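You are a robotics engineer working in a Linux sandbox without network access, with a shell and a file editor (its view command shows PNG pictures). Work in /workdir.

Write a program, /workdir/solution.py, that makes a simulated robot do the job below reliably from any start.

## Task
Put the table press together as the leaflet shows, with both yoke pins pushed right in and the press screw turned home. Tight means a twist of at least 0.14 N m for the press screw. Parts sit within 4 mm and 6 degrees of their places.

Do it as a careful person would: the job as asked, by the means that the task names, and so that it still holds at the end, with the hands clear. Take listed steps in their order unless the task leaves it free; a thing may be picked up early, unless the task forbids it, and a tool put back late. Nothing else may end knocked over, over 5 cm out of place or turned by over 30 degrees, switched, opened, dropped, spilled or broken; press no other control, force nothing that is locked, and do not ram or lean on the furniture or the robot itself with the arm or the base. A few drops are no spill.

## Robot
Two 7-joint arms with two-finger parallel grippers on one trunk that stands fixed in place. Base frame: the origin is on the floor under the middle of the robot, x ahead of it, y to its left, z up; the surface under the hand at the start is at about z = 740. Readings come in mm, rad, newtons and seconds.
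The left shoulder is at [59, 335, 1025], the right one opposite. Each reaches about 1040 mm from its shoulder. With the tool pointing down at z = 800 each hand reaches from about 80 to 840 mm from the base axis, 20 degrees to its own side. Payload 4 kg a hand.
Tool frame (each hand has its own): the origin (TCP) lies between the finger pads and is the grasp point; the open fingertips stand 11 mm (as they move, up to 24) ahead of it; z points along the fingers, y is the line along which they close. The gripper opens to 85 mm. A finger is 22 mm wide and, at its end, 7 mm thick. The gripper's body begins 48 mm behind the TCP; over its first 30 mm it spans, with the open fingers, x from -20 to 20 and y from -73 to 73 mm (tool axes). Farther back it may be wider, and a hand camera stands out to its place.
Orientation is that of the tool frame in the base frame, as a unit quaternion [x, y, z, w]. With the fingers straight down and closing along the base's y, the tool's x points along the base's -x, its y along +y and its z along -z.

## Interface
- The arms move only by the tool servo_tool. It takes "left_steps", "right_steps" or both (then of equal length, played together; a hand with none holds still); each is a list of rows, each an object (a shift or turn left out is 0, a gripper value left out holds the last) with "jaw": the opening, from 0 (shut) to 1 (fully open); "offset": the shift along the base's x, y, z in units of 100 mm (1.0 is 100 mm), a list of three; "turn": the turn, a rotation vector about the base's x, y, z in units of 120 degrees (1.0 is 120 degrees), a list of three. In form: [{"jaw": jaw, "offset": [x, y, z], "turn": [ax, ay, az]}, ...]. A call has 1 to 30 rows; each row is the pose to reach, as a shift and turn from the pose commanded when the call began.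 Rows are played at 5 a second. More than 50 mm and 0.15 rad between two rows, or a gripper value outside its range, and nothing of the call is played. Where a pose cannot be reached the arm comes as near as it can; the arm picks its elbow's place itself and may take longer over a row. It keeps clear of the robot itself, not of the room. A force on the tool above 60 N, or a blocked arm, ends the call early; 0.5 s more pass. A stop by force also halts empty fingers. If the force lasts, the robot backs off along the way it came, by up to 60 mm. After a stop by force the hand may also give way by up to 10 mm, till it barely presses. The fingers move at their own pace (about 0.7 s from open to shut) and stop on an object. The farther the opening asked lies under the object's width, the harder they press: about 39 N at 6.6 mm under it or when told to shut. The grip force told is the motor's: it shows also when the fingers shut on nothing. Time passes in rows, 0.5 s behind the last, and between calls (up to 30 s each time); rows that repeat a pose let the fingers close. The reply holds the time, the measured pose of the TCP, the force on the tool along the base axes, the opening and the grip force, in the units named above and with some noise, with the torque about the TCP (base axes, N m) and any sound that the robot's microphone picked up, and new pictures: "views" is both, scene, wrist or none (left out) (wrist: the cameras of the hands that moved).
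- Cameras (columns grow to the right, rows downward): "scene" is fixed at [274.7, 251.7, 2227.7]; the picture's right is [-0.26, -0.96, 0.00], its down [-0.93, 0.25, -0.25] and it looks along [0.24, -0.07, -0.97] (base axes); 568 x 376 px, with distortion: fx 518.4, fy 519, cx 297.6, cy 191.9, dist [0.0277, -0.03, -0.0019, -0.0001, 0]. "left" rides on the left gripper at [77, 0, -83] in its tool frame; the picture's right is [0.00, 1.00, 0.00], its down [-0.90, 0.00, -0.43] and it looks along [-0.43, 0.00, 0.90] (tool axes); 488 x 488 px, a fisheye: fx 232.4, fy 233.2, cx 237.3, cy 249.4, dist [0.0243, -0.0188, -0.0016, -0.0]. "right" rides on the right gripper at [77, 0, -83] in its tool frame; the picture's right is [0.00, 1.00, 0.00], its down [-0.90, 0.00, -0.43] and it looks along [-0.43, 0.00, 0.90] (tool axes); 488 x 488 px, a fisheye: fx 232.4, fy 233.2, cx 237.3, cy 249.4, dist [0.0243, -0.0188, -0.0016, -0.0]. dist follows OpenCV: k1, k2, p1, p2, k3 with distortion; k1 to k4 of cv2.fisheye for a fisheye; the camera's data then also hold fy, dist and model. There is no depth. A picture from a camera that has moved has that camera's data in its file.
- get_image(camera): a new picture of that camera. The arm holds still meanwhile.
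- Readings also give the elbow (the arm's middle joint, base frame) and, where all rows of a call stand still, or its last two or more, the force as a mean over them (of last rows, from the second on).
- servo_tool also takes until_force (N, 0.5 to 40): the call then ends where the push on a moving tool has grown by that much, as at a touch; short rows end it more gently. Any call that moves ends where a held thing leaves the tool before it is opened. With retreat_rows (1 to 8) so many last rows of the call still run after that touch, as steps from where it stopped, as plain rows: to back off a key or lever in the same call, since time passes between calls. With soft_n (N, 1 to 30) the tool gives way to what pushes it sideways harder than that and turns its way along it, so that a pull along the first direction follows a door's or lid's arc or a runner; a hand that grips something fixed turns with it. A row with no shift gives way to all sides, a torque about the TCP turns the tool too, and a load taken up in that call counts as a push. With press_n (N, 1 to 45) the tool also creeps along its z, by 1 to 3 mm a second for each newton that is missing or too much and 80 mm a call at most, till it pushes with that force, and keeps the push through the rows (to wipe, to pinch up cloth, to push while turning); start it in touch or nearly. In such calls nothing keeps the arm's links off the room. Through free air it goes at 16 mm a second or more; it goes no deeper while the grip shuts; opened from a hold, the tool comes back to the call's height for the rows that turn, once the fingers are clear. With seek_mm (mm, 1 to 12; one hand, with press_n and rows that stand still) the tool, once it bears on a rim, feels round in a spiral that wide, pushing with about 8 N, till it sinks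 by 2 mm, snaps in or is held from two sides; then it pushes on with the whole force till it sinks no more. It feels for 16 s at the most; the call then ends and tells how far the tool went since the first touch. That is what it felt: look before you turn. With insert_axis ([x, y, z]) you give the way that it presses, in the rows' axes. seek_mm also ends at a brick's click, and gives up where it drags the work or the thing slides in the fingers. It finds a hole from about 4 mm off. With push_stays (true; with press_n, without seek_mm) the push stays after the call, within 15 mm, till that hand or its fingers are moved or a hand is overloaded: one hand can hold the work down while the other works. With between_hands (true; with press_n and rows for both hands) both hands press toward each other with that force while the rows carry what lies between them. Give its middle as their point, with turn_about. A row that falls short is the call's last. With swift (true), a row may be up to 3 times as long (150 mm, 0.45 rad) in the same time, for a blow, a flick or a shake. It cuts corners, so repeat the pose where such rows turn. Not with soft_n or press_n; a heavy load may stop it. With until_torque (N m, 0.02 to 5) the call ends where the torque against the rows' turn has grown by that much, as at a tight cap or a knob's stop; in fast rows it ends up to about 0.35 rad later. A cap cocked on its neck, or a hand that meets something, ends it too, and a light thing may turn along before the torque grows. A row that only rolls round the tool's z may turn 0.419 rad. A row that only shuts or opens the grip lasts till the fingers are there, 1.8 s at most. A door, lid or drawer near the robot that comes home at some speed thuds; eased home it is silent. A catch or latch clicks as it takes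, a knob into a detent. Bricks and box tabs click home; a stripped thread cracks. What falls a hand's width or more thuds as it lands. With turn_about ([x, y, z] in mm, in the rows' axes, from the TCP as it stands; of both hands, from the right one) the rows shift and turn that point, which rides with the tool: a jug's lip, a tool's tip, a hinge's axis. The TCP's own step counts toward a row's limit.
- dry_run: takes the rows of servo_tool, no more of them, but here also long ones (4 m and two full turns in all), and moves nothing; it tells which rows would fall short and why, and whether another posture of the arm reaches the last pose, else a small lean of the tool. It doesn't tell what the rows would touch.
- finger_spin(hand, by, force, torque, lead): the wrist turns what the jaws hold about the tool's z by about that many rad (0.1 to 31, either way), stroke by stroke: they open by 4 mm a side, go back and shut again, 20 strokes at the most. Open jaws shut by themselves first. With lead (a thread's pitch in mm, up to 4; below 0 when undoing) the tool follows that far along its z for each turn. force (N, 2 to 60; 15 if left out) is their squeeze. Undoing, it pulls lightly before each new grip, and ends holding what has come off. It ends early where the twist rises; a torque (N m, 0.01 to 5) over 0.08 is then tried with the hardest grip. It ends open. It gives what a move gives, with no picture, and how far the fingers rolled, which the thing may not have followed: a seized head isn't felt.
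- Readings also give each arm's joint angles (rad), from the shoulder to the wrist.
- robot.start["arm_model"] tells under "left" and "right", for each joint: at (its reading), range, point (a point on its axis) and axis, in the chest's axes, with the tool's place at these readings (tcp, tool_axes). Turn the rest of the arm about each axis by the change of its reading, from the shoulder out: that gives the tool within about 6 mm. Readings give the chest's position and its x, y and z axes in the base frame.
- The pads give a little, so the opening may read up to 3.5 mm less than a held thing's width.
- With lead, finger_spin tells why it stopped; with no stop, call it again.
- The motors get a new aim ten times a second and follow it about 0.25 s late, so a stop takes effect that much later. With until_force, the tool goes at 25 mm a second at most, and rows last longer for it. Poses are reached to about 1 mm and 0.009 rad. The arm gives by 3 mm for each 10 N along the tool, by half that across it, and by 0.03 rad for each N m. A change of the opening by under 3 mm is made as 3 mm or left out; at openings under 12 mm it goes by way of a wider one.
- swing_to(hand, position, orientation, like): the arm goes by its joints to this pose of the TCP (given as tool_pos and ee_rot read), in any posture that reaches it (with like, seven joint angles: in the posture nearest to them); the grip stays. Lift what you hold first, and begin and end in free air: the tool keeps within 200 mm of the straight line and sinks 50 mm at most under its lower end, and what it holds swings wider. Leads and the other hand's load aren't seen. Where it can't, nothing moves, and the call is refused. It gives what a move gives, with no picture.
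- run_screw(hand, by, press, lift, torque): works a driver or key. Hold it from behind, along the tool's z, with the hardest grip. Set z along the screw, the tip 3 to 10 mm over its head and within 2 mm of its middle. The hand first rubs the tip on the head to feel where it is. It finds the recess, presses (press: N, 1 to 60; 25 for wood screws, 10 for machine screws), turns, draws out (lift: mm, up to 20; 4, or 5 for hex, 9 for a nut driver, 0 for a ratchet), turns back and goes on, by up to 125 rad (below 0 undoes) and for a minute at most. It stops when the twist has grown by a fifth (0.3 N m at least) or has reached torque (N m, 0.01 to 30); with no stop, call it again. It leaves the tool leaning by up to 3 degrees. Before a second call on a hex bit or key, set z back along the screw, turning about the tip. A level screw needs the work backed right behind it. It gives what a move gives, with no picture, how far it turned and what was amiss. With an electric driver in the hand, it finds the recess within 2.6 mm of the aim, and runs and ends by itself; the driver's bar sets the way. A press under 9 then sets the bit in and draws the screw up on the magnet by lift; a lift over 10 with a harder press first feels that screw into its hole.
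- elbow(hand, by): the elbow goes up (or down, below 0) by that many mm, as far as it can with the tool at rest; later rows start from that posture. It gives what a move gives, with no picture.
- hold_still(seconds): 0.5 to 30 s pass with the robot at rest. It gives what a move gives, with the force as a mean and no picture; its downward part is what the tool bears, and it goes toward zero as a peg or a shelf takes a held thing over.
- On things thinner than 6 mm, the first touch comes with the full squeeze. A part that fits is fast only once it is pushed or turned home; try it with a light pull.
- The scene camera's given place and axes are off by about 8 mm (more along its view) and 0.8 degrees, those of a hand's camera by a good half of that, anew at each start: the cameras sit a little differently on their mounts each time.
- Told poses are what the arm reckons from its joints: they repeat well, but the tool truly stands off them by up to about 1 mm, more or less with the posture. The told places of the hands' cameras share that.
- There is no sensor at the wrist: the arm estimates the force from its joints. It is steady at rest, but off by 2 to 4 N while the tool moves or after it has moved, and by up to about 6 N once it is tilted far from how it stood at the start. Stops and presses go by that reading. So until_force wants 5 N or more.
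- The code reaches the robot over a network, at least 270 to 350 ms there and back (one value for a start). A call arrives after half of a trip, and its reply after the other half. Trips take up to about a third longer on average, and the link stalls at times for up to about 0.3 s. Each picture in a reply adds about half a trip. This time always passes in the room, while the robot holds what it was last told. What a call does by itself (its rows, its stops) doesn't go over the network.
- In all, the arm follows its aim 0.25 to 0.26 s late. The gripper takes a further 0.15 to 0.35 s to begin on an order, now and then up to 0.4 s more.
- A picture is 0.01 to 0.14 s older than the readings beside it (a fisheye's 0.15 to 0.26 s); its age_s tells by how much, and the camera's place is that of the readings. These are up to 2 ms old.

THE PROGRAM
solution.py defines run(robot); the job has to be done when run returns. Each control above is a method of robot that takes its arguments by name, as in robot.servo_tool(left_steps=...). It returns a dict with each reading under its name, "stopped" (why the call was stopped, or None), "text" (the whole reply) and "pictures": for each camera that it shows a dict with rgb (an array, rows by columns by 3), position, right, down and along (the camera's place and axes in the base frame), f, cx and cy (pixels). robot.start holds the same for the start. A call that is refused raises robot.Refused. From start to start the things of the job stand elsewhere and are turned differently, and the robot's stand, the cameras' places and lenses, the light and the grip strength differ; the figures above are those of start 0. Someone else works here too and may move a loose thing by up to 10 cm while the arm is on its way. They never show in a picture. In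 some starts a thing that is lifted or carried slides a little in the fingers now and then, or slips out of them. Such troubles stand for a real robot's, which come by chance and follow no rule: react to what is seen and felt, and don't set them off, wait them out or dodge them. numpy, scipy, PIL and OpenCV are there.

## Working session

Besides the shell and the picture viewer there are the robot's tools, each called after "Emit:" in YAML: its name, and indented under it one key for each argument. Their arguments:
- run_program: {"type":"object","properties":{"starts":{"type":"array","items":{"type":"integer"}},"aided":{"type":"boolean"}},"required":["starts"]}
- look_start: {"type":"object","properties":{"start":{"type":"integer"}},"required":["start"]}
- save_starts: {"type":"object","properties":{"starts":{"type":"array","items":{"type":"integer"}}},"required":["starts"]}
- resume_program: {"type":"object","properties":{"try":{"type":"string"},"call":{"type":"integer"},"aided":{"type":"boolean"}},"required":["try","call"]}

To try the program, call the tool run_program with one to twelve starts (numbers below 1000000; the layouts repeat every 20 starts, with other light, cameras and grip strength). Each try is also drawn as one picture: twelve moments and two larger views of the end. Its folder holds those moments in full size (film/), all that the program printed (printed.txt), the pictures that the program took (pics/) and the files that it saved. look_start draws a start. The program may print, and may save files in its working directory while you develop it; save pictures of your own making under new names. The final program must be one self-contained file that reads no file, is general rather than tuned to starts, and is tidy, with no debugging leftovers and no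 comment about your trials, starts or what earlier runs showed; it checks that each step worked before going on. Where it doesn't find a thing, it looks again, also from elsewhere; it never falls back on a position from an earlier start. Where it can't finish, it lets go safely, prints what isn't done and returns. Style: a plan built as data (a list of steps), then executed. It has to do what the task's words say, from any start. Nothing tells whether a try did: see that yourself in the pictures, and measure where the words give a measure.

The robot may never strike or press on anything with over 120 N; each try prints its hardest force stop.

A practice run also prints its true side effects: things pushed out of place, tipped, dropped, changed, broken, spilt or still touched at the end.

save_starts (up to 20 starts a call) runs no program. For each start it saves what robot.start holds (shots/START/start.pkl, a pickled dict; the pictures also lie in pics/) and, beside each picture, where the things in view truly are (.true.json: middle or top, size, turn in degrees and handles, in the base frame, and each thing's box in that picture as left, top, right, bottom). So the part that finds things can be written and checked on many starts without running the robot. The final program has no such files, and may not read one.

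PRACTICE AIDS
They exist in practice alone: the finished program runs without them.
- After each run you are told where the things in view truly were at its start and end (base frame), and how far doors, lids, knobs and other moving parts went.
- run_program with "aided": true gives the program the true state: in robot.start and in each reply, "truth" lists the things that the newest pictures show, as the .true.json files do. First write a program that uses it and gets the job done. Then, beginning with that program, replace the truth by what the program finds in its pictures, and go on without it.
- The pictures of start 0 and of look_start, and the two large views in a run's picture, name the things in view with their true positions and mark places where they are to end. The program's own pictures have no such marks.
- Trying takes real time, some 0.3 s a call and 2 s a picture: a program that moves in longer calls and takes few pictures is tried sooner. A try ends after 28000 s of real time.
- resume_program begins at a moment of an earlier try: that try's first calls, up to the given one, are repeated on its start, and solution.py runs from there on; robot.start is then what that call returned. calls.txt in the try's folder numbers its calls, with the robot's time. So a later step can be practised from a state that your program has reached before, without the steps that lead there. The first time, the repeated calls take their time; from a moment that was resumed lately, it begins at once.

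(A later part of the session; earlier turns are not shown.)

```bash
cd /workdir && cat src/30_vision.py src/40_hand.py
```

```text
# ---------------------------------------------------------------- pictures

def finger_boxes(opening):
    """The gripper as boxes (low corner, high corner) in the tool frame."""
    half, tip = opening / 2, fingertip(opening)
    side = [((-11, half, tip - 38), (11, half + 7.5, tip)),
            ((-9, half, tip - 38), (9, half + 14, tip - 14)),
            ((-19, half + 1, -85), (19, half + 34, tip - 37)),
            ((-19, max(7, half - 12), -85), (19, 63 + opening / 8, tip - 50))]
    mirrored = [((lo[0], -hi[1], lo[2]), (hi[0], -lo[1], hi[2])) for lo, hi in side]
    return np.array(side + mirrored + [((-20, -44, -150), (20, 44, -46))], float)


def rays_hit_boxes(eye, points, boxes):
    """For each point, whether a box stands between it and the eye."""
    way = (points - eye)[:, None, :]
    way = np.where(np.abs(way) < 1e-9, 1e-9, way)
    a, b = (boxes[:, 0] - eye) / way, (boxes[:, 1] - eye) / way
    enter, leave = np.minimum(a, b).max(-1), np.maximum(a, b).min(-1)
    return ((enter < leave) & (enter < 1) & (leave > 0)).any(-1)


def unhidden(eye, outline, solids):
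    """The points of an outline that none of these solids hides from the eye."""
    for solid in solids:
        local, half = inverse(solid.pose), np.array(solid.half)
        outline = outline[~rays_hit_boxes(apply(local, eye), apply(local, outline[:, :3]), np.array([[-half, half]]))]
    return outline


class View:
    """A picture of a hand camera, with the pose of the tool that carried it."""

    def __init__(self, picture, tool, opening, mount):
        self.rgb = np.asarray(picture["rgb"], np.float32)
        self.smooth = cv2.GaussianBlur(self.rgb, (0, 0), 0.8)
        self.tool, self.opening, self.mount = tool, opening, mount
        self.told = inverse(tool) @ frame(picture["position"], picture["right"], picture["along"])
        self.focal = np.array([picture["f"], picture.get("fy", picture["f"])])
        self.centre = np.array([picture["cx"], picture["cy"]])
        self.bend = np.asarray(picture["dist"], float)
        self.middle = (np.array(self.rgb.shape[1::-1]) - 1) / 2

    def camera(self, offset=None):
        """The camera's pose, with its mount's offset (mm and degrees) put right."""
        return self.tool @ nudged(self.told, self.mount.offset if offset is None else offset)

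    @property
    def eye(self):
        return self.camera()[:3, 3]

    def pixels(self, local):
        """Where points given in the camera's own axes appear."""
        radius = np.hypot(local[..., 0], local[..., 1]) + 1e-9
        angle = np.arctan2(radius, local[..., 2])
        bent = angle * np.polyval([*self.bend[3::-1], 1.0], angle * angle)
        return local[..., :2] * (bent / radius)[..., None] * self.focal + self.centre

    def project(self, points):
        return self.pixels(apply(inverse(self.camera()), points))

    def shows(self, points, margin=1.5):
        """Which points lie in the picture and not behind the gripper."""
        points = np.asarray(points, float)
        row, to_tool = points.reshape(-1, 3), inverse(self.tool)
        boxes = finger_boxes(self.opening) + margin * np.array([[-1], [1]])
        hidden = rays_hit_boxes(apply(to_tool, self.eye), apply(to_tool, row), boxes)
        uv = self.project(row)
        inside = (np.abs(uv - self.middle) < self.middle - 4).all(-1)
        inside &= np.linalg.norm((uv - self.centre) / self.focal, axis=-1) < 1.07
        return (inside & ~hidden).reshape(points.shape[:-1])

    def colours(self, uv):
        """The white-balanced colours at these pixels."""
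        row = uv.reshape(-1, 2)
        planes = [map_coordinates(self.rgb[..., c], row.T[::-1], order=3, mode="nearest", prefilter=False)
                  for c in range(3)]
        return np.stack(planes, -1).reshape(*uv.shape[:-1], 3) * self.mount.balance

    def chart(self, grid):
        """The picture laid onto a grid of points, and where it really shows them."""
        uv = self.project(grid).astype(np.float32)
        coarse = self.shows(grid[::3, ::3], margin=3).astype(np.float32)
        seen = cv2.resize(coarse, grid.shape[1::-1]) > 0.99
        return cv2.remap(self.smooth, uv[..., 0], uv[..., 1], cv2.INTER_LINEAR) * self.mount.balance, seen


@dataclass
class Mount:
    """What is learnt about a hand camera during the job."""
    offset: np.ndarray = field(default_factory=lambda: np.zeros(6))
    balance: np.ndarray = field(default_factory=lambda: np.ones(3, np.float32))


def level_grid(xs, ys, z, step):
    """Points on a level plane; columns follow x and rows follow y."""
    x, y = np.meshgrid(np.arange(xs[0], xs[1], step), np.arange(ys[0], ys[1], step))
    return np.stack([x, y, np.full(x.shape, float(z))], -1)


def grid_around(centre, radius, z, step):
    return level_grid((centre[0] - radius, centre[0] + radius), (centre[1] - radius, centre[1] + radius), z, step)


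def evidence(views, tint, grid, rises=(0.0,)):
    """How much of a tint all pictures show on a grid and at these heights above it."""
    total, count = 0.0, 0.0
    for view, rise in itertools.product(views, rises):
        rgb, seen = view.chart(grid + rise * Z)
        total, count = total + tint(rgb) * seen, count + seen
    return total / (count + 0.3 * len(rises))


def stencil_axes(radius, step, yaw):
    """Along and across coordinates of a square stencil that is turned by yaw."""
    n = int(radius / step)
    y, x = np.mgrid[-n:n + 1, -n:n + 1] * step
    c, s = np.cos(np.radians(yaw)), np.sin(np.radians(yaw))
    return x * c + y * s, y * c - x * s


def contrast_stencil(inside, outside):
    """Mean of the inside less mean of the outside."""
    return inside / inside.sum() - outside / outside.sum()


def filtered(image, stencil):
    return cv2.filter2D(image.astype(np.float32), -1, stencil.astype(np.float32), borderType=cv2.BORDER_CONSTANT)


def peaks(layers, grid, count=1, apart=30.0):
    """Score, point and key of the best places in score maps, which come as pairs of key and map."""
    best, which, keys = np.full(grid.shape[:2], -np.inf), np.zeros(grid.shape[:2], int), []
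    for key, scores in layers:
        which[scores > best] = len(keys)
        best = np.maximum(best, scores)
        keys.append(key)
    found = []
    for _ in range(count):
        at = np.unravel_index(best.argmax(), best.shape)
        found.append((float(best[at]), grid[at], keys[which[at]]))
        best[np.linalg.norm(grid - grid[at], axis=-1) < apart] = -np.inf
    return found


def best_match(image, grid, stencils):
    """Score, point and key of the stencil that suits the image best."""
    return peaks(((key, filtered(image, stencil)) for key, stencil in stencils), grid)[0]


def ramp(value, low, high):
    return np.clip((value - low) / (high - low), 0, 1)


def redness(rgb):
    r, g, b = rgb[..., 0], rgb[..., 1], rgb[..., 2]
    return ramp((r - g) / (r + g + 12), 0.14, 0.22) * ramp((g - b) / (r - g + 1).clip(1), 0.45, 0.25)


def lightness(rgb):
    return np.log((rgb.mean(-1) + 10) / 160)


def greyness(rgb):
    return ramp(np.ptp(rgb, axis=-1) / (rgb.max(-1) + 30), 0.2, 0.1)


def blackness(rgb):
    return ramp(rgb.mean(-1), 125, 65) * ramp((rgb[..., 0] - rgb[..., 2]) / (rgb[..., 0] + 20), 0.18, 0.08)


def woodiness(rgb):
    return ramp((rgb[..., 0] - rgb[..., 2]) / (rgb.max(-1) + 30), 0.04, 0.15)


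def grain(rgb):
    """A chart's edges as complex numbers: their strength, and twice the direction across them."""
    light = lightness(rgb).astype(np.float32)
    slope = (cv2.Sobel(light, -1, 1, 0) + 1j * cv2.Sobel(light, -1, 0, 1)) / 8
    return ramp(np.abs(slope), 0.012, 0.07) * np.exp(2j * np.angle(slope))


def bright_red(rgb):
    return rgb[..., 0] / 100


def oakness(rgb):
    r, g, b = rgb[..., 0], rgb[..., 1], rgb[..., 2]
    return ramp((g - b) / (g + b + 14), 0.13, 0.24) * ramp((r - g) / (r + g + 12), 0.5, 0.38) * ramp(r - g, 0, 8)


def greenness(rgb):
    r, g, b = rgb[..., 0], rgb[..., 1], rgb[..., 2]
    return ramp((g - r) / (g + r + 24), 0.02, 0.07) * ramp((g - b) / (g + b + 24), -0.02, 0.01)


# ---------------------------------------------------------------- fitting outlines to pictures
# An outline is an array with a row for each edge point: the point, the edge's direction,
# and the direction in which the part's own colour lies.

def straight_edge(a, b, inward, spacing=4.0, trim=2.0):
    a, b = np.asarray(a, float), np.asarray(b, float)
    span = length(b - a)
    count = max(1, int((span - 2 * trim) / spacing) + 1)
    along = np.linspace(trim, span - trim, count) if count > 1 else np.array([span / 2])
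    direction = (b - a) / span
    return np.hstack([a + along[:, None] * direction, np.tile([*direction, *inward], (count, 1))])


def round_edge(radius, z, angles, inward=-1.0):
    c, s = np.cos(np.radians(angles)), np.sin(np.radians(angles))
    zero = np.zeros_like(c)
    return np.column_stack([radius * c, radius * s, zero + z, -s, c, zero, inward * c, inward * s, zero])


def rectangle_edges(half_x, half_y, z, inward=-1.0, spacing=4.0):
    return np.vstack([straight_edge((s * half_x, -half_y, z), (s * half_x, half_y, z), inward * s * X, spacing)
                      for s in (1, -1)] +
                     [straight_edge((-half_x, s * half_y, z), (half_x, s * half_y, z), inward * s * Y, spacing)
                      for s in (1, -1)])


def moved(p, outline):
    return np.hstack([apply(p, outline[:, :3]), outline[:, 3:6] @ p[:3, :3].T, outline[:, 6:] @ p[:3, :3].T])


def box_outline(eye, low, high, spacing=(4.0, 4.0, 4.0), rounding=0.0):
    """The edges of a box that stand against the background."""
    corners, edges = np.array([low, high], float), []
    facing = [[eye[k] < low[k], eye[k] > high[k]] for k in range(3)]
    for along in range(3):
        j, k = (along + 1) % 3, (along + 2) % 3
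        for side_j, side_k in itertools.product((0, 1), repeat=2):
            if facing[j][side_j] != facing[k][side_k]:
                a, inward, direction = np.zeros(3), np.zeros(3), np.eye(3)[along]
                a[j], a[k] = corners[side_j, j], corners[side_k, k]
                inward[j], inward[k] = 1 - 2 * side_j, 1 - 2 * side_k
                normal = unit(np.cross(direction, eye - a))
                normal *= np.sign(normal @ inward)
                a += rounding * (inward - normal)
                edges.append(straight_edge(a + low[along] * direction, a + high[along] * direction, normal,
                                           spacing[along], 2.0 + rounding / 2))
    return np.vstack(edges)


def cylinder_outline(eye, radius, low, high, ends=(True, True), spacing=3.0):
    """The edges of a cylinder about the z axis that stand against the background."""
    toward = heading(eye)
    half = np.degrees(np.arccos(min(1.0, radius / max(length(eye[:2]), 1e-6))))
    edges = [np.zeros((0, 9))]
    if half > 5:
        for side in (toward - half, toward + half):
            out = turn(Z, side)[:3, 0]
            edges.append(straight_edge(radius * out + low * Z, radius * out + high * Z, -out, spacing))
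    angles = np.arange(0, 360, min(30.0, np.degrees(spacing / radius)))
    near = np.abs(wrap(angles - toward)) < half
    for wanted, z, sign in ((ends[0], low, -1), (ends[1], high, 1)):
        if wanted:
            rim = round_edge(radius, z, angles[~near if (eye[2] - z) * sign > 0 else near])
            rim[:, 8] = -sign
            edges.append(rim)
    return np.vstack(edges)


@dataclass
class Marks:
    """Where a picture shows the points of an outline."""
    points: np.ndarray
    uv: np.ndarray
    normals: np.ndarray
    expected: int

    def misses(self, view, to_camera):
        return ((view.pixels(apply(to_camera, self.points)) - self.uv) * self.normals).sum(-1)


def find_edges(view, part, outline, reach, tint, camera=None):
    """Looks up to reach pixels to both sides of each outline point for the real edge."""
    outline = outline[view.shows(apply(part, outline[:, :3]))]
    to_camera = inverse(view.camera() if camera is None else camera) @ part
    uv, ahead, inside = (view.pixels(apply(to_camera, outline[:, :3] + 0.1 * step))
                         for step in (0.0, outline[:, 3:6], outline[:, 6:]))
    along = unit(ahead - uv)
    normals = along[:, ::-1] * [-1, 1]
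    normals = normals * np.where(((inside - uv) * normals).sum(-1) < 0, -1, 1)[:, None]
    steps = np.arange(-reach - 2, reach + 2.01, 0.25)
    line = uv[:, None] + steps[:, None] * normals[:, None]
    profile = sum(view.colours(line + k * along[:, None]) for k in (-1, 0, 1)) / 3
    light = (profile.clip(0) / 255) ** 1.6
    slope = np.linalg.norm(light[:, 11:-5] - light[:, 5:-11], axis=-1)
    steps = steps[8:-8]
    score = slope * np.exp(-0.5 * (steps / (1.2 * reach)) ** 2)
    usable = np.linalg.norm(profile[:, 11:-5] - profile[:, 5:-11], axis=-1) > 5
    if tint is not None:
        own = tint(profile)
        change = own[:, 16:] - own[:, :-16]
        score, usable = score * np.clip(change, 0, 0.7), usable & (change > 0.08)
    usable[:, 1:-1] &= (slope[:, 1:-1] >= slope[:, :-2]) & (slope[:, 1:-1] >= slope[:, 2:])
    usable[:, [0, -1]] = False
    found = usable.any(-1)
    rows = np.flatnonzero(found)
    peak = np.where(usable, score, -1).argmax(-1)[found]
    a, b, c = (slope[rows, peak + k] for k in (-1, 0, 1))
    offset = steps[peak] + 0.25 * (a - c) / (2 * (a - 2 * b + c) - 1e-12)
    return Marks(outline[found, :3], uv[found] + offset[:, None] * normals[found], normals[found], len(outline))


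def robust_solve(misses, spread, start, scale):
    """Gauss-Newton on pixel misses that heeds outliers little, with a prior of this spread about zero."""
    value, spread = np.array(start, float), np.asarray(spread, float)
    free = np.flatnonzero(spread > 0)
    for _ in range(5):
        now = misses(value)
        slopes = np.column_stack([(misses(value + 0.01 * np.eye(len(value))[k]) - now) / 0.01 for k in free])
        weighted = slopes.T / (1 + (now / scale) ** 2)
        prior = 1 / spread[free] ** 2
        value[free] -= np.linalg.solve(weighted @ slopes + np.diag(prior), weighted @ now + prior * value[free])
    return value


@dataclass
class Fit:
    pose: np.ndarray
    share: float        # of the outline's points in view, those that were found in their place
    count: int          # how many these are


def fit_outline(views, model, guess, spread, tint=None, reaches=(4, 2.5, 1.5), carried=False):
    """Fits a part's pose to pictures. model(eye) gives its outline as seen from a point in its own frame.

    spread tells how far the guess may be off along and about the part's axes.
    A carried part's pose is given and returned in the frame of the tool that took the pictures.
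    """
    step = np.zeros(6)
    holders = [view.tool if carried else np.eye(4) for view in views]
    cameras = [inverse(view.camera()) @ holder for view, holder in zip(views, holders)]
    for reach in reaches:
        parts = [holder @ nudged(guess, step) for holder in holders]
        marks = [find_edges(view, part, model(apply(inverse(part), view.eye)), reach, tint)
                 for view, part in zip(views, parts)]

        def misses(trial):
            part = nudged(guess, trial)
            return np.concatenate([m.misses(v, c @ part) for m, v, c in zip(marks, views, cameras)])

        step = robust_solve(misses, spread, step, reach / 3.5)
    count = int((np.abs(misses(step)) < 0.8).sum())
    return Fit(nudged(guess, step), count / max(1, sum(m.expected for m in marks)), count)


# ---------------------------------------------------------------- a hand

FULL_OPENING = 85.0
CAMERA_IN_TOOL = np.array([77.0, 0.0, -83.0])
ROW_TURN = 8.0
MAX_ROWS = 30
TRAVEL_STEP, TRAVEL_MARGIN = 40.0, 20.0


def straight_path(start, goal, step):
    """Poses from start to goal, no more than a row apart."""
    distance, angle = gap(start, goal)
    count = max(1, int(np.ceil(max(distance / step, angle / ROW_TURN))))
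    swing = rotvec(goal[:3, :3] @ start[:3, :3].T)
    return [pose(start[:3, 3] + (goal[:3, 3] - start[:3, 3]) * share, rotation(swing * share) @ start[:3, :3])
            for share in np.arange(1, count + 1) / count]


def turning_path(start, goal, windings, step):
    """Like straight_path, but the yaw takes so many extra full turns on the way."""
    (yaw, lean), (goal_yaw, goal_lean) = yaw_and_lean(start), yaw_and_lean(goal)
    spin = wrap(goal_yaw - yaw) + 360 * windings
    tilt = length(goal_lean - lean)
    angle = np.hypot(spin, tilt) + abs(spin) * 0.1 * (max(length(lean), length(goal_lean)) > 15)
    count = max(1, int(np.ceil(max(gap(start, goal)[0] / step, angle / (ROW_TURN - 0.8)))))
    return [tool_pose(start[:3, 3] + (goal[:3, 3] - start[:3, 3]) * share, yaw + spin * share,
                      lean + (goal_lean - lean) * share) for share in np.arange(1, count + 1) / count]


def raised(p, height):
    return shift(z=max(0.0, height - p[2, 3])) @ p


class Hand:
    """One arm with its gripper and camera."""

    def __init__(self, robot, name):
        self.robot, self.name = robot, name
        self.side = 1 if name == "left" else -1
        self.chain = Chain(robot.start, name)
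        self.mount = Mount()
        self.rest = tool_pose((330, self.side * 440, 1100), self.side * 45)
        self.base = None        # the press base, as this arm and its camera reckon
        self.load = None        # what it holds
        self.read(robot.start)

    def read(self, reply):
        def reading(key):
            return np.array(reply[f"{self.name}_{key}"], float)
        self.pose = pose(reading("tool_pos"), Rotation.from_quat(reading("ee_rot")).as_matrix())
        self.force, self.moment = reading("ft_force"), reading("moment")
        self.opening, self.joints = float(reading("grip_width")), reading("joint angles")
        self.reply = reply
        if self.load and self.opening < self.load.width - 5:
            raise Slipped(f"the {self.load.kind.name} slipped out of the {self.name} hand")
        return reply["stopped"]

    @property
    def at(self):
        return self.pose[:3, 3]

    def call(self, control, **arguments):
        return self.read(getattr(self.robot, control)(hand=self.name, **arguments))

    def play(self, poses, opening=None, **options):
        """Plays poses as rows. Returns why the arm stopped early, or None."""
        while poses:
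            count = next((i for i, p in enumerate(poses[:MAX_ROWS]) if gap(self.pose, p)[1] > 170), MAX_ROWS)
            rows = [{"offset": ((p[:3, 3] - self.at) / 100).tolist(),
                     "turn": (rotvec(p[:3, :3] @ self.pose[:3, :3].T) / np.radians(120)).tolist()}
                    for p in poses[:count]]
            if opening is not None:
                rows[0]["jaw"] = float(np.clip(opening / FULL_OPENING, 0, 1))
            stopped = self.read(self.robot.servo_tool(**{f"{self.name}_steps": rows}, **options))
            reached, poses = poses[:count][-1], poses[count:]
            if stopped:
                return stopped
            if poses:
                if gap(self.pose, reached)[0] > 15 or gap(self.pose, reached)[1] > 6:
                    return "fell short"
                poses = straight_path(self.pose, poses[0], 45) + poses[1:]
        return None

    def move(self, *goals, step=TRAVEL_STEP, opening=None, rest=0, **options):
        """Goes straight through the goals, step mm a row."""
        path, last = [], self.pose
        for goal in goals:
            path += straight_path(last, goal, step)
            last = goal
        return self.play(path + [last] * rest, opening, **options)

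    def set_opening(self, opening):
        self.play([self.pose] * 2, opening)
        self.play([self.pose])

    def points(self, opening=None):
        """The outside of the hand and its load, in the tool frame."""
        own = hand_points(round(self.opening if opening is None else opening))
        return np.vstack([own, apply(self.load.held, self.load.kind.points)]) if self.load else own

    def route(self, goal, solids, points):
        """A path up, across clear of these solids and down to the goal; None if the arm can follow none."""
        spin = wrap(yaw_and_lean(goal)[0] - yaw_and_lean(self.pose)[0])
        ways = [n for n in (0, -1, 1) if abs(self.joints[6] - self.side * 0.85 * np.radians(spin + 360 * n)) < 4.2]
        tries = 0
        for height in np.arange(min(self.at[2], goal[2, 3]), 1250, 25):
            top, over = (self.eased(raised(p, height)) if p[2, 3] < height else p for p in (self.pose, goal))
            up = straight_path(self.pose, top, TRAVEL_STEP) if top is not self.pose else []
            down = straight_path(over, goal, TRAVEL_STEP) if over is not goal else []
            options = []
            for windings in ways:
                across = turning_path(top, over, windings, TRAVEL_STEP)
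                if any(clearance(apply(p, points), solids) < TRAVEL_MARGIN for p in [over, top] + across):
                    continue
                tries += 1
                path = up + across + down
                track = self.chain.follow(self.joints, path)
                if track is None or abs(self.chain.swivel(track[-1])) > 80:
                    continue
                if self.chain.room(track) > min(0.06, self.chain.room(self.joints) - 0.02):
                    options.append((min(self.chain.room(track[-1]), 0.3) - 0.001 * len(path), windings, path))
            if options or tries > 5:
                return max(options)[2] if options else None
        return None

    def posture(self, goal):
        """Joint angles for a pose, with the elbow up and a little outward; None if out of reach."""
        seed = np.array([-0.2, 0.5, -0.6, 1.5, 0.3, 1.2, 0.0])
        tool = self.chain.forward(seed)[0]
        tracks = [self.chain.follow(seed, turning_path(tool, goal, windings, 60.0)) for windings in (0, -1, 1)]
        ends = [track[-1] for track in tracks if track is not None]
        joints = min(ends, key=lambda end: abs(end[6]), default=None)
        if joints is None:
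            return None
        for _ in range(40):
            error = self.side * self.chain.swivel(joints) + 12 + 9 * joints[6]
            if abs(error) < 3:
                break
            tool, points, axes = self.chain.forward(joints)
            idle = np.linalg.svd(np.vstack([np.cross(axes, tool[:3, 3] - points).T / 300, axes.T]))[2][-1]
            trials = [joints + sign * 0.08 * idle for sign in (1, -1)]
            trial = min(trials, key=lambda q: abs(self.side * self.chain.swivel(q) + 12 + 9 * q[6]))
            track = self.chain.follow(trial, [goal])
            if track is None:
                break
            joints = track[-1]
        return joints if self.chain.room(joints) > 0.05 else None

    def swing(self, goal):
        """Goes to a pose high in free air, into the usual posture."""
        joints = self.posture(goal)
        if joints is None:
            raise Failed(f"the {self.name} arm cannot reach {goal[:3, 3].round()}")
        self.call("swing_to", position=goal[:3, 3].tolist(), like=joints.tolist(),
                  orientation=Rotation.from_matrix(goal[:3, :3]).as_quat().tolist())

    def travel(self, goal, solids, opening=None):
        """Goes to a pose without touching these solids."""
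        points = np.vstack([self.points(), self.points(opening)])
        for attempt in range(3):
            if gap(self.pose, goal)[0] < 1 and gap(self.pose, goal)[1] < 1 and opening is None:
                return
            path = self.route(goal, solids, points) if attempt < 2 else None
            if path:
                stopped = self.play(path, opening)
            else:
                sweep = np.linalg.norm(points[points[:, 2] > -40], axis=1).max()
                height = max(solid.bounds[1, 2] for solid in solids if solid.bounds[0, 2] < TABLE + 200) + 70 + sweep
                trace("   SWING", self.name, round(height), attempt)  # DEV
                self.move(self.eased(raised(self.pose, height)))
                self.swing(self.eased(raised(goal, height)))
                stopped = self.move(goal, opening=opening)
            distance, angle = gap(self.pose, goal)
            if distance < 5 and angle < 3:
                return
            trace("   SHORT", self.name, round(distance), round(angle), stopped, where(goal), self.joints)  # DEV
            if stopped and "force" in stopped:
                break
        raise Failed(f"the {self.name} hand did not get to {goal[:3, 3].round()}")

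    def look(self):
        """A picture of this hand's camera, taken at rest."""
        self.play([self.pose], views="wrist")
        return View(self.reply["pictures"][self.name], self.pose, self.opening, self.mount)

    def outward(self, point):
        """The level direction from the shoulder to a point."""
        return unit((np.asarray(point) - self.chain.shoulder)[:2])

    def eased(self, tool):
        """The pose, leant outward or inward about the TCP as far as the arm's reach needs."""
        way = np.cross([*self.outward(tool[:3, 3]), 0], Z)
        for angle in sorted(range(-40, 70, 2), key=abs):
            leant = pose(tool[:3, 3], turn(way, angle)[:3, :3] @ tool[:3, :3])
            if self.chain.strain(leant) == 0:
                return leant
        return tool

    def awkwardness(self, tool):
        """By how many degrees a pose's yaw comes too near the ends of the last joint."""
        turned = self.side * (yaw_and_lean(tool)[0] - heading(self.outward(tool[:3, 3])))
        return max(0.0, abs(wrap(turned - 165)) - 130)

    def viewpoint(self, target, yaw, distance, lean=(0.0, 0.0), off_axis=15.0):
        """A pose from which the camera sees the target, leaning as far as the arm's reach needs."""
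        sight = turn(Y, -off_axis)[:3, 2]
        for extra in sorted(range(-40, 68, 4), key=abs):
            tool = tool_pose((0, 0, 0), yaw, np.asarray(lean) + extra * self.outward(target))
            tool = shift(*(target - apply(tool, CAMERA_IN_TOOL + distance * sight))) @ tool
            if self.chain.strain(tool) == 0:
                break
        return tool
```

```bash
cd /workdir && cat src/50_base.py src/60_parts.py src/70_bench.py
```

```text
# ---------------------------------------------------------------- the press base

FLOOR_TOP = TABLE + 66.6        # the slotted floor of the press
SOCKET_TOP = TABLE + 61.6
SOCKET_Y = 116.0
SOCKET_HALF = (12.6, 16.6)
SLOT_RADIUS = 64.0
WORK_AREA = ((220.0, 960.0), (-560.0, 800.0))


def floor_outline():
    """Slots, grooves and socket mouths. The base's frame lies on its floor, x away from the spout."""
    slot = [straight_edge((69.9, -13.4, 0), (69.9, 13.4, 0), X, trim=2.5),
            round_edge(57.8, 0, np.linspace(-10, 10, 5)), round_edge(74.3, 0, np.linspace(-10, 10, 3))]
    for s in (1, -1):
        slot += [straight_edge((58, s * 13.4, 0), (69.9, s * 13.4, 0), s * Y, 3.0, 2.5),
                 straight_edge((12, s * 2.05, 0), (54, s * 2.05, 0), s * Y, 10.0, 5.0)]
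    mouth = rectangle_edges(6.6, 10.6, SOCKET_TOP - FLOOR_TOP, inward=1.0, spacing=3.0)
    return np.vstack([moved(turn(Z, 30 * k), np.vstack(slot)) for k in range(12)] +
                     [moved(shift(y=s * SOCKET_Y), mouth) for s in (1, -1)])


FLOOR_OUTLINE = floor_outline()
PAN_RADIUS, BELOW_FLOOR = 93.0, TABLE - FLOOR_TOP
BASE_SOLIDS = [cylinder(HERE, PAN_RADIUS, BELOW_FLOOR, -9), cylinder(HERE, 77, BELOW_FLOOR, 0),
               box(shift(x=-100), 16, 12, BELOW_FLOOR, -9), box(HERE, 50, 140, BELOW_FLOOR, BELOW_FLOOR + 10),
               box(HERE, SOCKET_HALF[0], SOCKET_Y + SOCKET_HALF[1], BELOW_FLOOR, SOCKET_TOP - FLOOR_TOP)]


def spot_base(views):
    """The rough middle of the round red floor."""
    grid = level_grid(*WORK_AREA, FLOOR_TOP, 3.0)
    along, across = stencil_axes(130, 3.0, 0)
    radius = np.hypot(along, across)
    disc = [(0, contrast_stencil(radius < 78, (radius > 105) & (radius < 130) & (np.abs(across) < 90)))]
    charts = [view.chart(grid) for view in views]
    score, point, _ = max((best_match(redness(rgb) * seen, grid, disc) for rgb, seen in charts), key=lambda m: m[0])
    return point if score > 0.4 else None


def match_floor(view, near):
    """The base's pose in one picture, by the pattern of its slots."""
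    grid = grid_around(near, 125, FLOOR_TOP, 1.0)
    rgb, seen = view.chart(grid)
    stencils = []
    for yaw in range(-14, 16, 2):
        along, across = stencil_axes(75, 1.0, yaw)
        radius, angle = np.hypot(along, across), np.radians(wrap(np.degrees(np.arctan2(across, along)), 30))
        slots = (radius > 58) & (radius * np.cos(angle) < 70) & (radius * np.abs(np.sin(angle)) < 13.4)
        stencils.append((yaw, contrast_stencil((radius > 50) & (radius < 74) & ~slots, slots)))
    _, point, yaw = best_match(np.clip(rgb[..., 0] - rgb[..., 1], 0, None) * seen, grid, stencils)
    return fit_outline([view], lambda eye: FLOOR_OUTLINE, flat(*point, yaw), (9, 9, 9, 2, 2, 3), bright_red,
                       reaches=(5, 3, 2, 1.5))


def calibrate(views, near):
    """Finds the offset of a camera's mount and the base's pose from pictures taken from several sides."""
    fits = [(view, match_floor(view, near)) for view in views]
    fits = [(view, fit) for view, fit in fits if fit.share > 0.6 and fit.count > 150]
    if len(fits) < 3:
        return None
    marks = [(view, find_edges(view, fit.pose, FLOOR_OUTLINE, 1.5, bright_red)) for view, fit in fits]
    guess = flat(*np.mean([fit.pose[:2, 3] for _, fit in fits], 0), FLOOR_TOP, heading(fits[0][1].pose[:3, 0]))

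    def base_of(values):
        return nudged(guess, np.array([values[6], values[7], 0, 0, 0, values[8]]))

    def misses(values):
        return np.concatenate([m.misses(view, inverse(view.camera(values[:6])) @ base_of(values))
                               for view, m in marks] + [0.1 * values[:3], values[3:6]])

    best = least_squares(misses, np.zeros(9), loss="soft_l1", f_scale=0.4)
    if np.median(np.abs(best.fun)) > 0.6:
        return None
    views[0].mount.offset = best.x[:6]
    return base_of(best.x)


def balance_white(views, base):
    """Sets a camera's white balance by the grey table around the base."""
    grid = grid_around(base[:3, 3] + 100 * X, 200, TABLE, 4.0)
    views[0].mount.balance = np.ones(3, np.float32)
    colours = np.vstack([rgb[seen] for rgb, seen in (view.chart(grid) for view in views)])
    colours = colours[(np.ptp(colours, axis=1) < 0.3 * colours.max(1)) & (colours.max(1) < 250) & (colours.min(1) > 40)]
    if len(colours) > 100:
        grey = np.median(colours / colours.mean(1, keepdims=True), 0)
        views[0].mount.balance = (1 / grey).astype(np.float32)


# ---------------------------------------------------------------- the loose parts

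@dataclass
class Hold:
    """A way to grip a part: the tool's pose in the part's frame."""
    tool: np.ndarray
    width: float
    cost: float
    play: float = 7.0           # room on each side between the open fingers and the part

    @property
    def opening(self):
        return self.width + 2 * self.play


def holds(site, width, tilts, reaches, cost=0.0, play=7.0):
    """Holds at a site whose z is the way in and whose y is the closing line; the fingertips reach so far past it."""
    return [Hold(site @ turn(Y, tilt) @ shift(z=reach - fingertip(width)), width,
                 cost + 0.3 * abs(tilt) + 2 * (reaches[0] - reach), play) for tilt in tilts for reach in reaches]


@dataclass(eq=False)
class Kind:
    """All that is known of one kind of part, in its own frame."""
    name: str
    outline: Callable           # its edges as seen from an eye
    tint: Callable              # how much a colour is the part's own
    solids: list
    find: Callable              # the parts that pictures show in an area of the table
    alike: list = field(default_factory=lambda: [HERE])     # the turns that leave it as it was
    holds: list = field(default_factory=list)

    def points(self):
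        return np.vstack([solid.points() for solid in self.solids])


@dataclass(eq=False)
class Part:
    """A part where it was last seen, with the fixture that holds it there."""
    kind: Kind
    pose: np.ndarray
    fixture: list = field(default_factory=list)

    def solids(self):
        return [solid.moved(self.pose) for solid in self.kind.solids]

    @property
    def points(self):
        return apply(self.pose, self.kind.points)

    @property
    def middle(self):
        return self.points.mean(0)


def spins(step):
    return [turn(Z, angle) for angle in range(0, 360, step)]


def on_table(p):
    """The upright pose on the table under this one."""
    return flat(p[0, 3], p[1, 3], TABLE, heading(p[:3, 0]))


# ---- staves: the frame lies on the top, x along the width

STAVE_WIDTH, STAVE_THICK, STAVE_LENGTH = 26.0, 11.0, 100.0
RACK_PITCH, RACK_HEIGHT, RACK_STAVE_TOP = 42.0, 30.0, TABLE + 106.0
RACK_PLACES = [shift(y=RACK_PITCH * (k - 2.5)) for k in range(6)]


def stave_outline(eye):
    corner = np.array([STAVE_WIDTH / 2, STAVE_THICK / 2, 0])
    edges = box_outline(eye, -corner - STAVE_LENGTH * Z, corner, (3, 1, 7), rounding=2.0)
    return edges[edges[:, 2] > -72]


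def find_staves(views, area):
    """The staves that stand in racks."""
    grid = level_grid(*area, RACK_STAVE_TOP, 2.5)
    oak = evidence(views, oakness, grid, (-4, -25, -50))

    def layers():
        for yaw in range(0, 180, 3):
            across, along = np.abs(stencil_axes(135, 2.5, yaw))
            stave = (np.abs(wrap(along - RACK_PITCH / 2, RACK_PITCH)) < 5.5) & (across < 13) & (along < 120)
            yield yaw, filtered(oak, contrast_stencil(stave, (along < 130) & (across < 26) & ~stave))

    def stands_at(p):
        return evidence(views, oakness, apply(p, level_grid((-9, 10), (-3, 4), 0, 3.0)), (-4, -25, -50)).mean() > 0.5

    staves = []
    for _, point, yaw in peaks(layers(), grid, 3, 150):
        places = [place for place in RACK_PLACES if stands_at(flat(*point, yaw) @ place)]
        if places:
            rack = fit_outline(views, lambda eye: np.vstack([moved(p, stave_outline(eye - p[:3, 3])) for p in places]),
                               flat(*point, yaw), (4, 4, 0, 0, 0, 3), oakness)
            if rack.share > 0.25:
                staves += [Part(STAVE, rack.pose @ p, [box(on_table(rack.pose @ p), 25, 26, 0, RACK_HEIGHT)])
                           for p in places]
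    return staves


STAVE = Kind("stave", stave_outline, oakness, [box(HERE, STAVE_WIDTH / 2, STAVE_THICK / 2, -STAVE_LENGTH, 0)],
             find_staves, spins(180),
             holds(shift(z=-12) @ FINGERS_DOWN, STAVE_THICK, range(-20, 31, 10), (14,)) +
             holds(shift(z=-12) @ turn(Z, 90) @ FINGERS_DOWN, STAVE_WIDTH, range(-20, 31, 10), (14,), 200))


# ---- the hoop: the frame lies on its top

HOOP_INNER, HOOP_OUTER, HOOP_HEIGHT = 59.0, 78.0, 19.0
HOOP_MIDDLE = (HOOP_INNER + HOOP_OUTER) / 2


def hoop_outline(eye):
    return np.vstack([round_edge(HOOP_INNER, 0, np.arange(0, 360, 4), inward=1.0),
                      cylinder_outline(eye, HOOP_OUTER, -HOOP_HEIGHT, 0, spacing=6.0)])


def find_hoop(views, area):
    """The hoop, by the step from its shaded inside to its rim all round."""
    grid = level_grid(*area, TABLE + HOOP_HEIGHT, 2.5)
    light, grey = evidence(views, lightness, grid), evidence(views, greyness, grid)
    along, across = stencil_axes(80, 2.5, 0)
    radius, sector = np.hypot(along, across), np.degrees(np.arctan2(across, along)) // 45 % 8
    rim, shade = (radius > 61) & (radius < 72), (radius > 49) & (radius < 57)
    steps = np.sort([filtered(light, contrast_stencil(rim & (sector == k), shade & (sector == k))) for k in range(8)], 0)
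    score, point, _ = peaks([(0, steps[1:4].mean(0) * filtered(grey, rim / rim.sum()) ** 2)], grid)[0]
    fit = fit_outline(views, hoop_outline, pose(point), (4, 4, 0, 0, 0, 0))
    return [Part(HOOP, fit.pose)] if score > 0.1 and fit.share > 0.5 else []


HOOP = Kind("hoop", hoop_outline, None,
            [box(spin @ shift(y=HOOP_MIDDLE), 17, 9.5, -HOOP_HEIGHT, 0) for spin in spins(30)], find_hoop, spins(30),
            holds(shift(0, HOOP_MIDDLE, -8) @ FINGERS_DOWN, HOOP_OUTER - HOOP_INNER, (0, -10, 10, -20, 20), (1, -1), play=8.5) +
            holds(shift(0, -HOOP_MIDDLE, -8) @ FINGERS_DOWN, HOOP_OUTER - HOOP_INNER, (0, -10, 10, -20, 20), (1, -1), play=8.5))


# ---- the pressing plate: the frame lies on its underside

PLATE_RADIUS, PLATE_THICK, POST_RADIUS, PLATE_HEIGHT = 55.0, 11.0, 11.5, 93.0


def plate_outline(eye):
    return np.vstack([cylinder_outline(eye, PLATE_RADIUS, 0, PLATE_THICK, spacing=5.0),
                      round_edge(POST_RADIUS - 0.5, PLATE_HEIGHT, np.arange(0, 360, 10))])


def find_plate(views, area):
    grid = level_grid(*area, TABLE + PLATE_THICK, 2.5)
    radius = np.hypot(*stencil_axes(75, 2.5, 0))
    disc = contrast_stencil((radius > 25) & (radius < 53), (radius > 60) & (radius < 75))
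    score, point, _ = best_match(evidence(views, oakness, grid), grid, [(0, disc)])
    fit = fit_outline(views, plate_outline, pose(point - PLATE_THICK * Z), (4, 4, 0, 0, 0, 0))
    return [Part(PLATE, fit.pose)] if score > 0.2 and fit.share > 0.4 else []


PLATE = Kind("pressing plate", plate_outline, None,
             [cylinder(HERE, PLATE_RADIUS, 0, PLATE_THICK), cylinder(HERE, POST_RADIUS, 0, PLATE_HEIGHT)], find_plate,
             spins(15), holds(shift(z=PLATE_HEIGHT - 12) @ FINGERS_DOWN, 2 * POST_RADIUS, range(-20, 41, 10), (14,), play=9))


# ---- the yoke: the frame lies on its nut, y along the bar

BAR_HALF, BAR_SIDE, NUT_RADIUS, NUT_BORE = 126.0, 22.0, 17.0, 6.8
LEG_HALF, YOKE_HEIGHT, YOKE_STAND_TOP = (6.0, 10.0), 177.0, TABLE + 182.5


def yoke_outline(eye):
    half = BAR_SIDE / 2
    bar = box_outline(eye, (-half, -BAR_HALF, -BAR_SIDE), (half, BAR_HALF, 0), (1.5, 6, 3))
    rim = round_edge(NUT_RADIUS, 0, np.arange(0, 360, 6), inward=1.0)
    edges = [bar[np.abs(bar[:, 1]) > NUT_RADIUS + 4], rim[np.abs(rim[:, 0]) < half - 2]]
    for side in (1, -1):
        middle = side * SOCKET_Y * Y
        leg = box_outline(eye, middle - (*LEG_HALF, YOKE_HEIGHT), middle + (*LEG_HALF, -BAR_SIDE), (1, 1.5, 6))
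        leg = leg[(leg[:, 2] > 35 - YOKE_HEIGHT) & (leg[:, 2] < -BAR_SIDE - 1)]
        edges.append(unhidden(eye, leg, [box(HERE, half + 1, BAR_HALF + 1, -BAR_SIDE, 1)]))
    return np.vstack(edges)


def find_yoke(views, area):
    grid = level_grid(*area, YOKE_STAND_TOP, 2.5)
    stencils = []
    for yaw in range(0, 180, 2):
        across, along = np.abs(stencil_axes(150, 2.5, yaw))
        bar = (across < 11) & (along > NUT_RADIUS) & (along < BAR_HALF)
        stencils.append((yaw, contrast_stencil(bar, (across < 24) & (along < BAR_HALF + 20) & ~bar)))
    score, point, yaw = best_match(evidence(views, greenness, grid, (-2, -18)), grid, stencils)
    fit = fit_outline(views, yoke_outline, flat(*point, yaw), (4, 4, 1, 0.3, 1, 2), greenness)
    return [Part(YOKE, fit.pose, [box(on_table(fit.pose), 30, 142, 0, 30)])] if score > 0.15 and fit.share > 0.4 else []


YOKE = Kind("yoke", yoke_outline, greenness,
            [box(HERE, BAR_SIDE / 2, BAR_HALF, -BAR_SIDE, 0)] +
            [box(shift(y=side * SOCKET_Y), *LEG_HALF, -YOKE_HEIGHT, 0) for side in (1, -1)], find_yoke, spins(180),
            holds(shift(z=-11) @ turn(Z, 90) @ FINGERS_DOWN, BAR_SIDE, range(-10, 46, 5), (13,), play=13))


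# ---- the pins: the frame lies where handle and shaft meet, z toward the tip

HANDLE_RADIUS, HANDLE_LENGTH, PIN_RADIUS, PIN_LENGTH = 8.0, 40.0, 4.0, 32.0
TRAY_HEIGHT, PIN_IN_TRAY = 12.0, TABLE + 18.0
PIN_HANDLE = cylinder(HERE, HANDLE_RADIUS, -HANDLE_LENGTH, 0)


def pin_outline(eye):
    handle = cylinder_outline(eye, HANDLE_RADIUS, -HANDLE_LENGTH, 0, spacing=2.0)
    shaft = cylinder_outline(eye, PIN_RADIUS, 0, PIN_LENGTH, (False, True), spacing=2.0)
    return np.vstack([handle[(handle[:, 2] < -0.1) | (eye[2] < 0)], unhidden(eye, shaft, [PIN_HANDLE])])


def find_pins(views, area):
    """The pins in their tray, by their black handles and the shafts that stand out from what is beside them."""
    grid = level_grid(*area, PIN_IN_TRAY + 2, 2.0)
    black, light, wood = (evidence(views, tint, grid) for tint in (blackness, lightness, woodiness))

    def layers():
        for yaw in range(0, 360, 6):
            along, across = stencil_axes(52, 2.0, yaw)
            across = np.abs(across)
            handle = (across < 7) & (along > -39) & (along < -1)
            around = (across < 15) & (along > -47) & (along < 8) & ((across > 9) | (along < -41) | (along > 1))
            ahead = (along > 6) & (along < 30)
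            shaft = contrast_stencil(ahead & (across < 3), ahead & (across > 7) & (across < 12))
            standing_out = np.abs(filtered(light, shaft)) + np.abs(filtered(wood, shaft))
            yield yaw, filtered(black, contrast_stencil(handle, around)) * (0.4 + 0.6 * ramp(standing_out, 0, 0.6))

    pins = []
    for score, point, yaw in peaks(layers(), grid, 4, 36):
        guess = frame((*point[:2], PIN_IN_TRAY), Z, turn(Z, yaw)[:3, 0])
        fit = fit_outline(views, pin_outline, guess, (0, 3, 3, 5, 0, 0))
        tray = box(flat(*fit.pose[:2, 3], TABLE, heading(fit.pose[:3, 2])) @ shift(x=-4), 45, 22, 0, TRAY_HEIGHT)
        trace("     pin", round(score, 2), round(fit.share, 2), fit.pose[:2, 3].round(), round(heading(fit.pose[:3, 2])))  # DEV
        if score > 0.25 and fit.share > 0.4:
            pins.append(Part(PIN, fit.pose, [tray]))
    return pins


PIN = Kind("pin", pin_outline, None, [PIN_HANDLE, cylinder(HERE, PIN_RADIUS, 0, PIN_LENGTH)], find_pins, spins(10),
           holds(frame((0, 0, -22), -Z, -X), 2 * HANDLE_RADIUS, range(-25, 11, 5), (4.5, 3, 1.5, 0), play=6))


# ---- the press screw: the frame lies on its tip, z toward its head and x along its tommy bar

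SHAFT_RADIUS, SHAFT_LENGTH, HUB_RADIUS, SCREW_LENGTH = 5.5, 45.5, 13.0, 79.5
TOMMY_RADIUS, TOMMY_HALF, TOMMY_HEIGHT = 5.5, 35.0, 69.0
TOMMY = shift(z=TOMMY_HEIGHT) @ turn(Y, 90)
SCREW_SOLIDS = [cylinder(HERE, SHAFT_RADIUS, 0, SHAFT_LENGTH), cylinder(HERE, HUB_RADIUS, SHAFT_LENGTH, SCREW_LENGTH),
                cylinder(TOMMY, TOMMY_RADIUS, -TOMMY_HALF, TOMMY_HALF)]
BLOCK_HALF, BLOCK_HEIGHT = 35.0, 50.0


def screw_outline(eye):
    _, hub, tommy = SCREW_SOLIDS
    arms = moved(TOMMY, cylinder_outline(apply(inverse(TOMMY), eye), TOMMY_RADIUS, -TOMMY_HALF, TOMMY_HALF, spacing=2.0))
    arms = unhidden(eye, arms, [hub])
    if eye[2] > SCREW_LENGTH + length(eye[:2]):
        return np.vstack([arms, round_edge(HUB_RADIUS - 1.5, SCREW_LENGTH, np.arange(0, 360, 9))])
    shaft = cylinder_outline(eye, SHAFT_RADIUS, 0, SHAFT_LENGTH, (True, False), 2.0)
    head = cylinder_outline(eye, HUB_RADIUS, SHAFT_LENGTH, SCREW_LENGTH, spacing=2.0)
    return np.vstack([arms, unhidden(eye, shaft, [hub, tommy]), unhidden(eye, head, [tommy])])


def screw_layers(views, grid, yaws, patches):
    """Score maps for a set of patches, each a mask and whether its streaks run along the screw or across it."""
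    edges, grey = evidence(views, grain, grid), evidence(views, greyness, grid)
    for yaw in yaws:
        along, across = stencil_axes(56, 1.5, yaw)
        lengthwise = -(edges * np.exp(-2j * np.radians(yaw))).real
        masks = patches(along, across)
        scores = np.array([filtered(sign * lengthwise, mask / mask.sum()).clip(0) + 0.03 for mask, sign in masks])
        whole = sum(mask for mask, _ in masks)
        yield yaw, scores.prod(0) ** (1 / len(masks)) * ramp(filtered(grey, whole / whole.sum()), 0.15, 0.55)


def find_screw(views, area):
    """The screw, lying or upright, by the streaks of light along its chrome parts."""
    def lying(along, across):
        along = along + SHAFT_LENGTH
        return [((np.abs(across) < 8) & (along > 2) & (along < SHAFT_LENGTH - 3), 1),
                ((np.abs(across) < 15) & (along > SHAFT_LENGTH + 2) & (along < SCREW_LENGTH - 2), 1),
                *[((np.abs(across - side * 25) < 9) & (np.abs(along - TOMMY_HEIGHT) < 8), -1) for side in (1, -1)]]

    def upright(along, across):
        return [*[((np.abs(along - side * 24) < 9) & (np.abs(across) < 7), 1) for side in (1, -1)],
                *[((np.abs(across - side * 11) < 4) & (np.abs(along) < 5), 1) for side in (1, -1)],
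                *[((np.abs(along - side * 35) < 3) & (np.abs(across) < 4), -1) for side in (1, -1)]]

    fits = []
    incline = np.degrees(np.arctan2(HUB_RADIUS - SHAFT_RADIUS, SHAFT_LENGTH))
    grid = level_grid(*area, TABLE + HUB_RADIUS, 1.5)
    for score, point, yaw in peaks(screw_layers(views, grid, range(0, 360, 6), lying), grid, 3):
        guess = flat(*point, yaw + 90) @ turn(X, 90 - incline) @ shift(z=-SHAFT_LENGTH)
        fits.append((score, fit_outline(views, screw_outline, guess, (3, 0.3, 3, 0.3, 4, 4))))
    grid = level_grid(*area, TABLE + 76, 1.5)
    for score, point, yaw in peaks(screw_layers(views, grid, range(0, 180, 6), upright), grid, 3):
        guess = flat(*point[:2], TABLE + 3, yaw)
        fits.append((score, fit_outline(views, screw_outline, guess, (3, 3, 3, 0, 0, 4))))
    fits.sort(key=lambda found: -found[0] * found[1].share)
    trace("     screw", *[f"{s:.2f}/{f.share:.2f} {f.pose[:3, 3].round()}{'U' if f.pose[2, 2] > .9 else ''}" for s, f in fits[:3]])  # DEV
    return [Part(SCREW, fit.pose) for score, fit in fits if score * fit.share > 0.1]


def screw_holds():
    """By the hub from above, by the hub from the side, and by an arm of the tommy bar."""
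    found = holds(shift(z=SCREW_LENGTH - 12) @ FINGERS_DOWN, 2 * HUB_RADIUS, range(-40, 41, 10), (14, 8), play=9)
    for camera in (Z, -Z):
        for height, play in itertools.product((49, 46), (9, 5)):
            found += holds(frame(height * Z, camera, -Y), 2 * HUB_RADIUS, range(-30, 31, 10), (9, 6, 3),
                           cost=20 + 3 * (49 - height) + 5 * (9 - play), play=play)
    for camera, arm in itertools.product((X, -X), (28, -28)):
        found += holds(frame((arm, 0, TOMMY_HEIGHT), camera, -Y), 2 * TOMMY_RADIUS, range(-20, 21, 10), (10, 6), cost=120)
    return found


SCREW = Kind("press screw", screw_outline, None, SCREW_SOLIDS, find_screw, spins(180), screw_holds())


def block_outline(eye):
    return rectangle_edges(BLOCK_HALF, BLOCK_HALF, BLOCK_HEIGHT)


def find_block(views, area):
    """The wooden block that the screw may stand in."""
    grid = level_grid(*area, TABLE + BLOCK_HEIGHT, 2.5)
    wood = evidence(views, lambda rgb: woodiness(rgb) * (1 - oakness(rgb)) * (1 - redness(rgb)), grid, (0, -25))

    def layers():
        for yaw in range(0, 90, 5):
            reach = np.abs(stencil_axes(70, 2.5, yaw)).max(0)
            yield yaw, filtered(wood, contrast_stencil((reach > 15) & (reach < 34), (reach > 37) & (reach < 47)))

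    fits = [fit_outline(views, block_outline, flat(*point[:2], TABLE, yaw), (4, 4, 0, 0, 0, 4))
            for _, point, yaw in peaks(layers(), grid, 3, 60)]
    trace("     block", *[f"{f.share:.2f} {f.pose[:2, 3].round()}" for f in fits])  # DEV
    fit = max(fits, key=lambda found: found.share)
    return [Part(BLOCK, fit.pose)] if fit.share > 0.4 else []


BLOCK = Kind("block", block_outline, None, [box(HERE, BLOCK_HALF, BLOCK_HALF, 0, BLOCK_HEIGHT)], find_block)


# ---------------------------------------------------------------- the bench

COUNTS = {STAVE: 12, YOKE: 1, HOOP: 1, PLATE: 1, PIN: 2, BLOCK: 1, SCREW: 1}
TABLE_AROUND_BASE = ((-150.0, 400.0), (-570.0, 590.0))
UNSEEN = box(flat(600, 100, TABLE), 2000, 2000, 0, YOKE_STAND_TOP - TABLE)
LEAFLET = [box(shift(500, 300), 190, 330, BELOW_FLOOR, 90), box(shift(500, 300), 100, 330, BELOW_FLOOR, 200)]
TOURS = [[(-40, 230, 90), (220, 170, 90), (220, 440, 90), (-40, 440, 90)],
         [(60, 460, 150), (280, 330, 150), (250, 60, 150), (40, 200, 150), (-80, 100, 30)]]


class Bench:
    """The two hands and what is known of the table."""

    def __init__(self, robot):
        self.robot = robot
        self.hands = self.left, self.right = Hand(robot, "left"), Hand(robot, "right")
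        self.base, self.press = None, []
        self.loose, self.fitted, self.fixtures = [], [], []
        self.filled = set()
        self.busy = self.right

    def solids(self, without=None):
        """All that stands on the table. Until the tall yoke is found, it may stand anywhere."""
        parts = [part for part in self.loose + self.fitted if part is not without]
        unseen = [] if any(part.kind is YOKE for part in self.loose + self.fitted) or YOKE in self.carried() else [UNSEEN]
        return self.press + self.fixtures + unseen + [solid for part in parts for solid in part.solids + part.fixture]

    def carried(self):
        return [hand.load.kind for hand in self.hands if hand.load]

    def travel(self, hand, goal, opening=None):
        hand.travel(goal, self.solids() + [TABLE_TOP], opening)

    def park(self, hand):
        if gap(hand.pose, hand.rest)[0] > 10:
            self.travel(hand, hand.rest)

    def use(self, hand):
        """Makes room for this hand."""
        self.park(self.right if hand is self.left else self.left)
        self.busy = hand
        return hand

    def nearer(self, point):
        return min(self.hands, key=lambda hand: length((point - hand.chain.shoulder)[:2]))

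    def views(self, hand, stations):
        """Pictures from those of these poses that the hand can take."""
        pictures = []
        for station in stations:
            while clearance(apply(station, hand.points()), self.solids()) < TRAVEL_MARGIN:
                station = hand.eased(shift(z=15) @ station)
            if hand.posture(station) is not None:
                self.travel(self.use(hand), station)
                pictures.append(hand.look())
        return pictures

    def of_kind(self, kind):
        return [part for part in self.loose if part.kind is kind]

    def missing(self, kind):
        return COUNTS[kind] - sum(part.kind is kind for part in self.loose + self.fitted)

    def forget(self, part):
        self.loose.remove(part)
        self.fixtures += part.fixture

    def take_stock(self, views, area, kinds):
        """Notes anew what stands in an area of the table."""
        table = np.array(TABLE_AROUND_BASE) + self.base[:2, 3:]
        area = np.clip(area, table[:, :1], table[:, 1:])
        self.loose = [part for part in self.loose if part.kind not in kinds or
                      not ((area[:, 0] < part.middle[:2]) & (part.middle[:2] < area[:, 1])).all()]
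        for kind in kinds:
            if views and self.missing(kind) > 0:
                for part in kind.find(views, area):
                    others = self.press + [solid for other in self.loose + self.fitted for solid in other.solids]
                    core = (part.points + part.middle) / 2
                    if self.missing(kind) > 0 and clearance(core, others) > 0:
                        self.loose.append(part)
                        trace("  found", kind.name, part.pose[:3, 3].round(), part.pose[:3, 2])  # DEV

    def tour(self, hand, stations, kinds):
        """Looks over this hand's side of the table."""
        x, y = self.base[:2, 3]
        views = self.views(hand, [hand.viewpoint(np.array([x + dx, y + hand.side * dy, TABLE]), hand.side * yaw, 400,
                                                 off_axis=20) for dx, dy, yaw in stations])
        self.take_stock(views, (WORK_AREA[0], sorted((y - hand.side * 70, y + hand.side * 900))), kinds)

    def look_around(self, point, kinds, reach=170.0):
        """Looks closely at one place, from three sides."""
        hand = self.nearer(point)
        ahead = heading(hand.outward(point))
        views = self.views(hand, [hand.viewpoint(point, ahead + hand.side * yaw, 270, off_axis=18) for yaw in (60, 150, 240)])
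        self.take_stock(views, point[:2, None] + [-reach, reach], kinds)

    def search(self, kind):
        """Looks over the table, first in the usual way and then from elsewhere, till such a part is found."""
        for stations, hand in itertools.product(TOURS, self.hands):
            if not self.of_kind(kind):
                self.tour(hand, stations, [kind])
        if not self.of_kind(kind):
            raise Failed(f"no {kind.name} is to be seen")


def find_base(bench):
    """Finds the press base, and by it the true places of both hand cameras."""
    for hand in bench.hands:
        hand.swing(hand.rest)
    near = None
    for hand in bench.hands:
        bench.use(hand)
        for x, y in ((480, 150), (650, 150), (480, -100), (480, 400)):
            if near is None:
                views = bench.views(hand, [hand.viewpoint(np.array([x, y, FLOOR_TOP]), 0, 340, off_axis=20)])
                near = spot_base(views) if views else None
        if near is None:
            raise Failed("the press base is nowhere to be seen")
        views, base = [], None
        for yaw, distance, tilt in ((0, 190, 0), (0, 200, 25), (90, 180, 0), (180, 190, 0), (135, 230, 0), (45, 230, 0)):
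            station = hand.viewpoint(near, hand.side * yaw, distance, tilt * turn(Z, hand.side * yaw)[:2, 0])
            hand.travel(station, [TABLE_TOP] if views else [UNSEEN])
            views.append(hand.look())
            base = calibrate(views, near) if len(views) >= 4 else None
            if base is not None:
                break
        if base is None:
            raise Failed(f"the {hand.name} camera does not make out the slots of the base")
        balance_white(views, base)
        hand.base = bench.base = base
        near = base[:3, 3]
    bench.press = [solid.moved(bench.base) for solid in BASE_SOLIDS + LEAFLET]


def survey(bench):
    for hand in (bench.right, bench.left):
        bench.tour(hand, TOURS[0], list(COUNTS))
```

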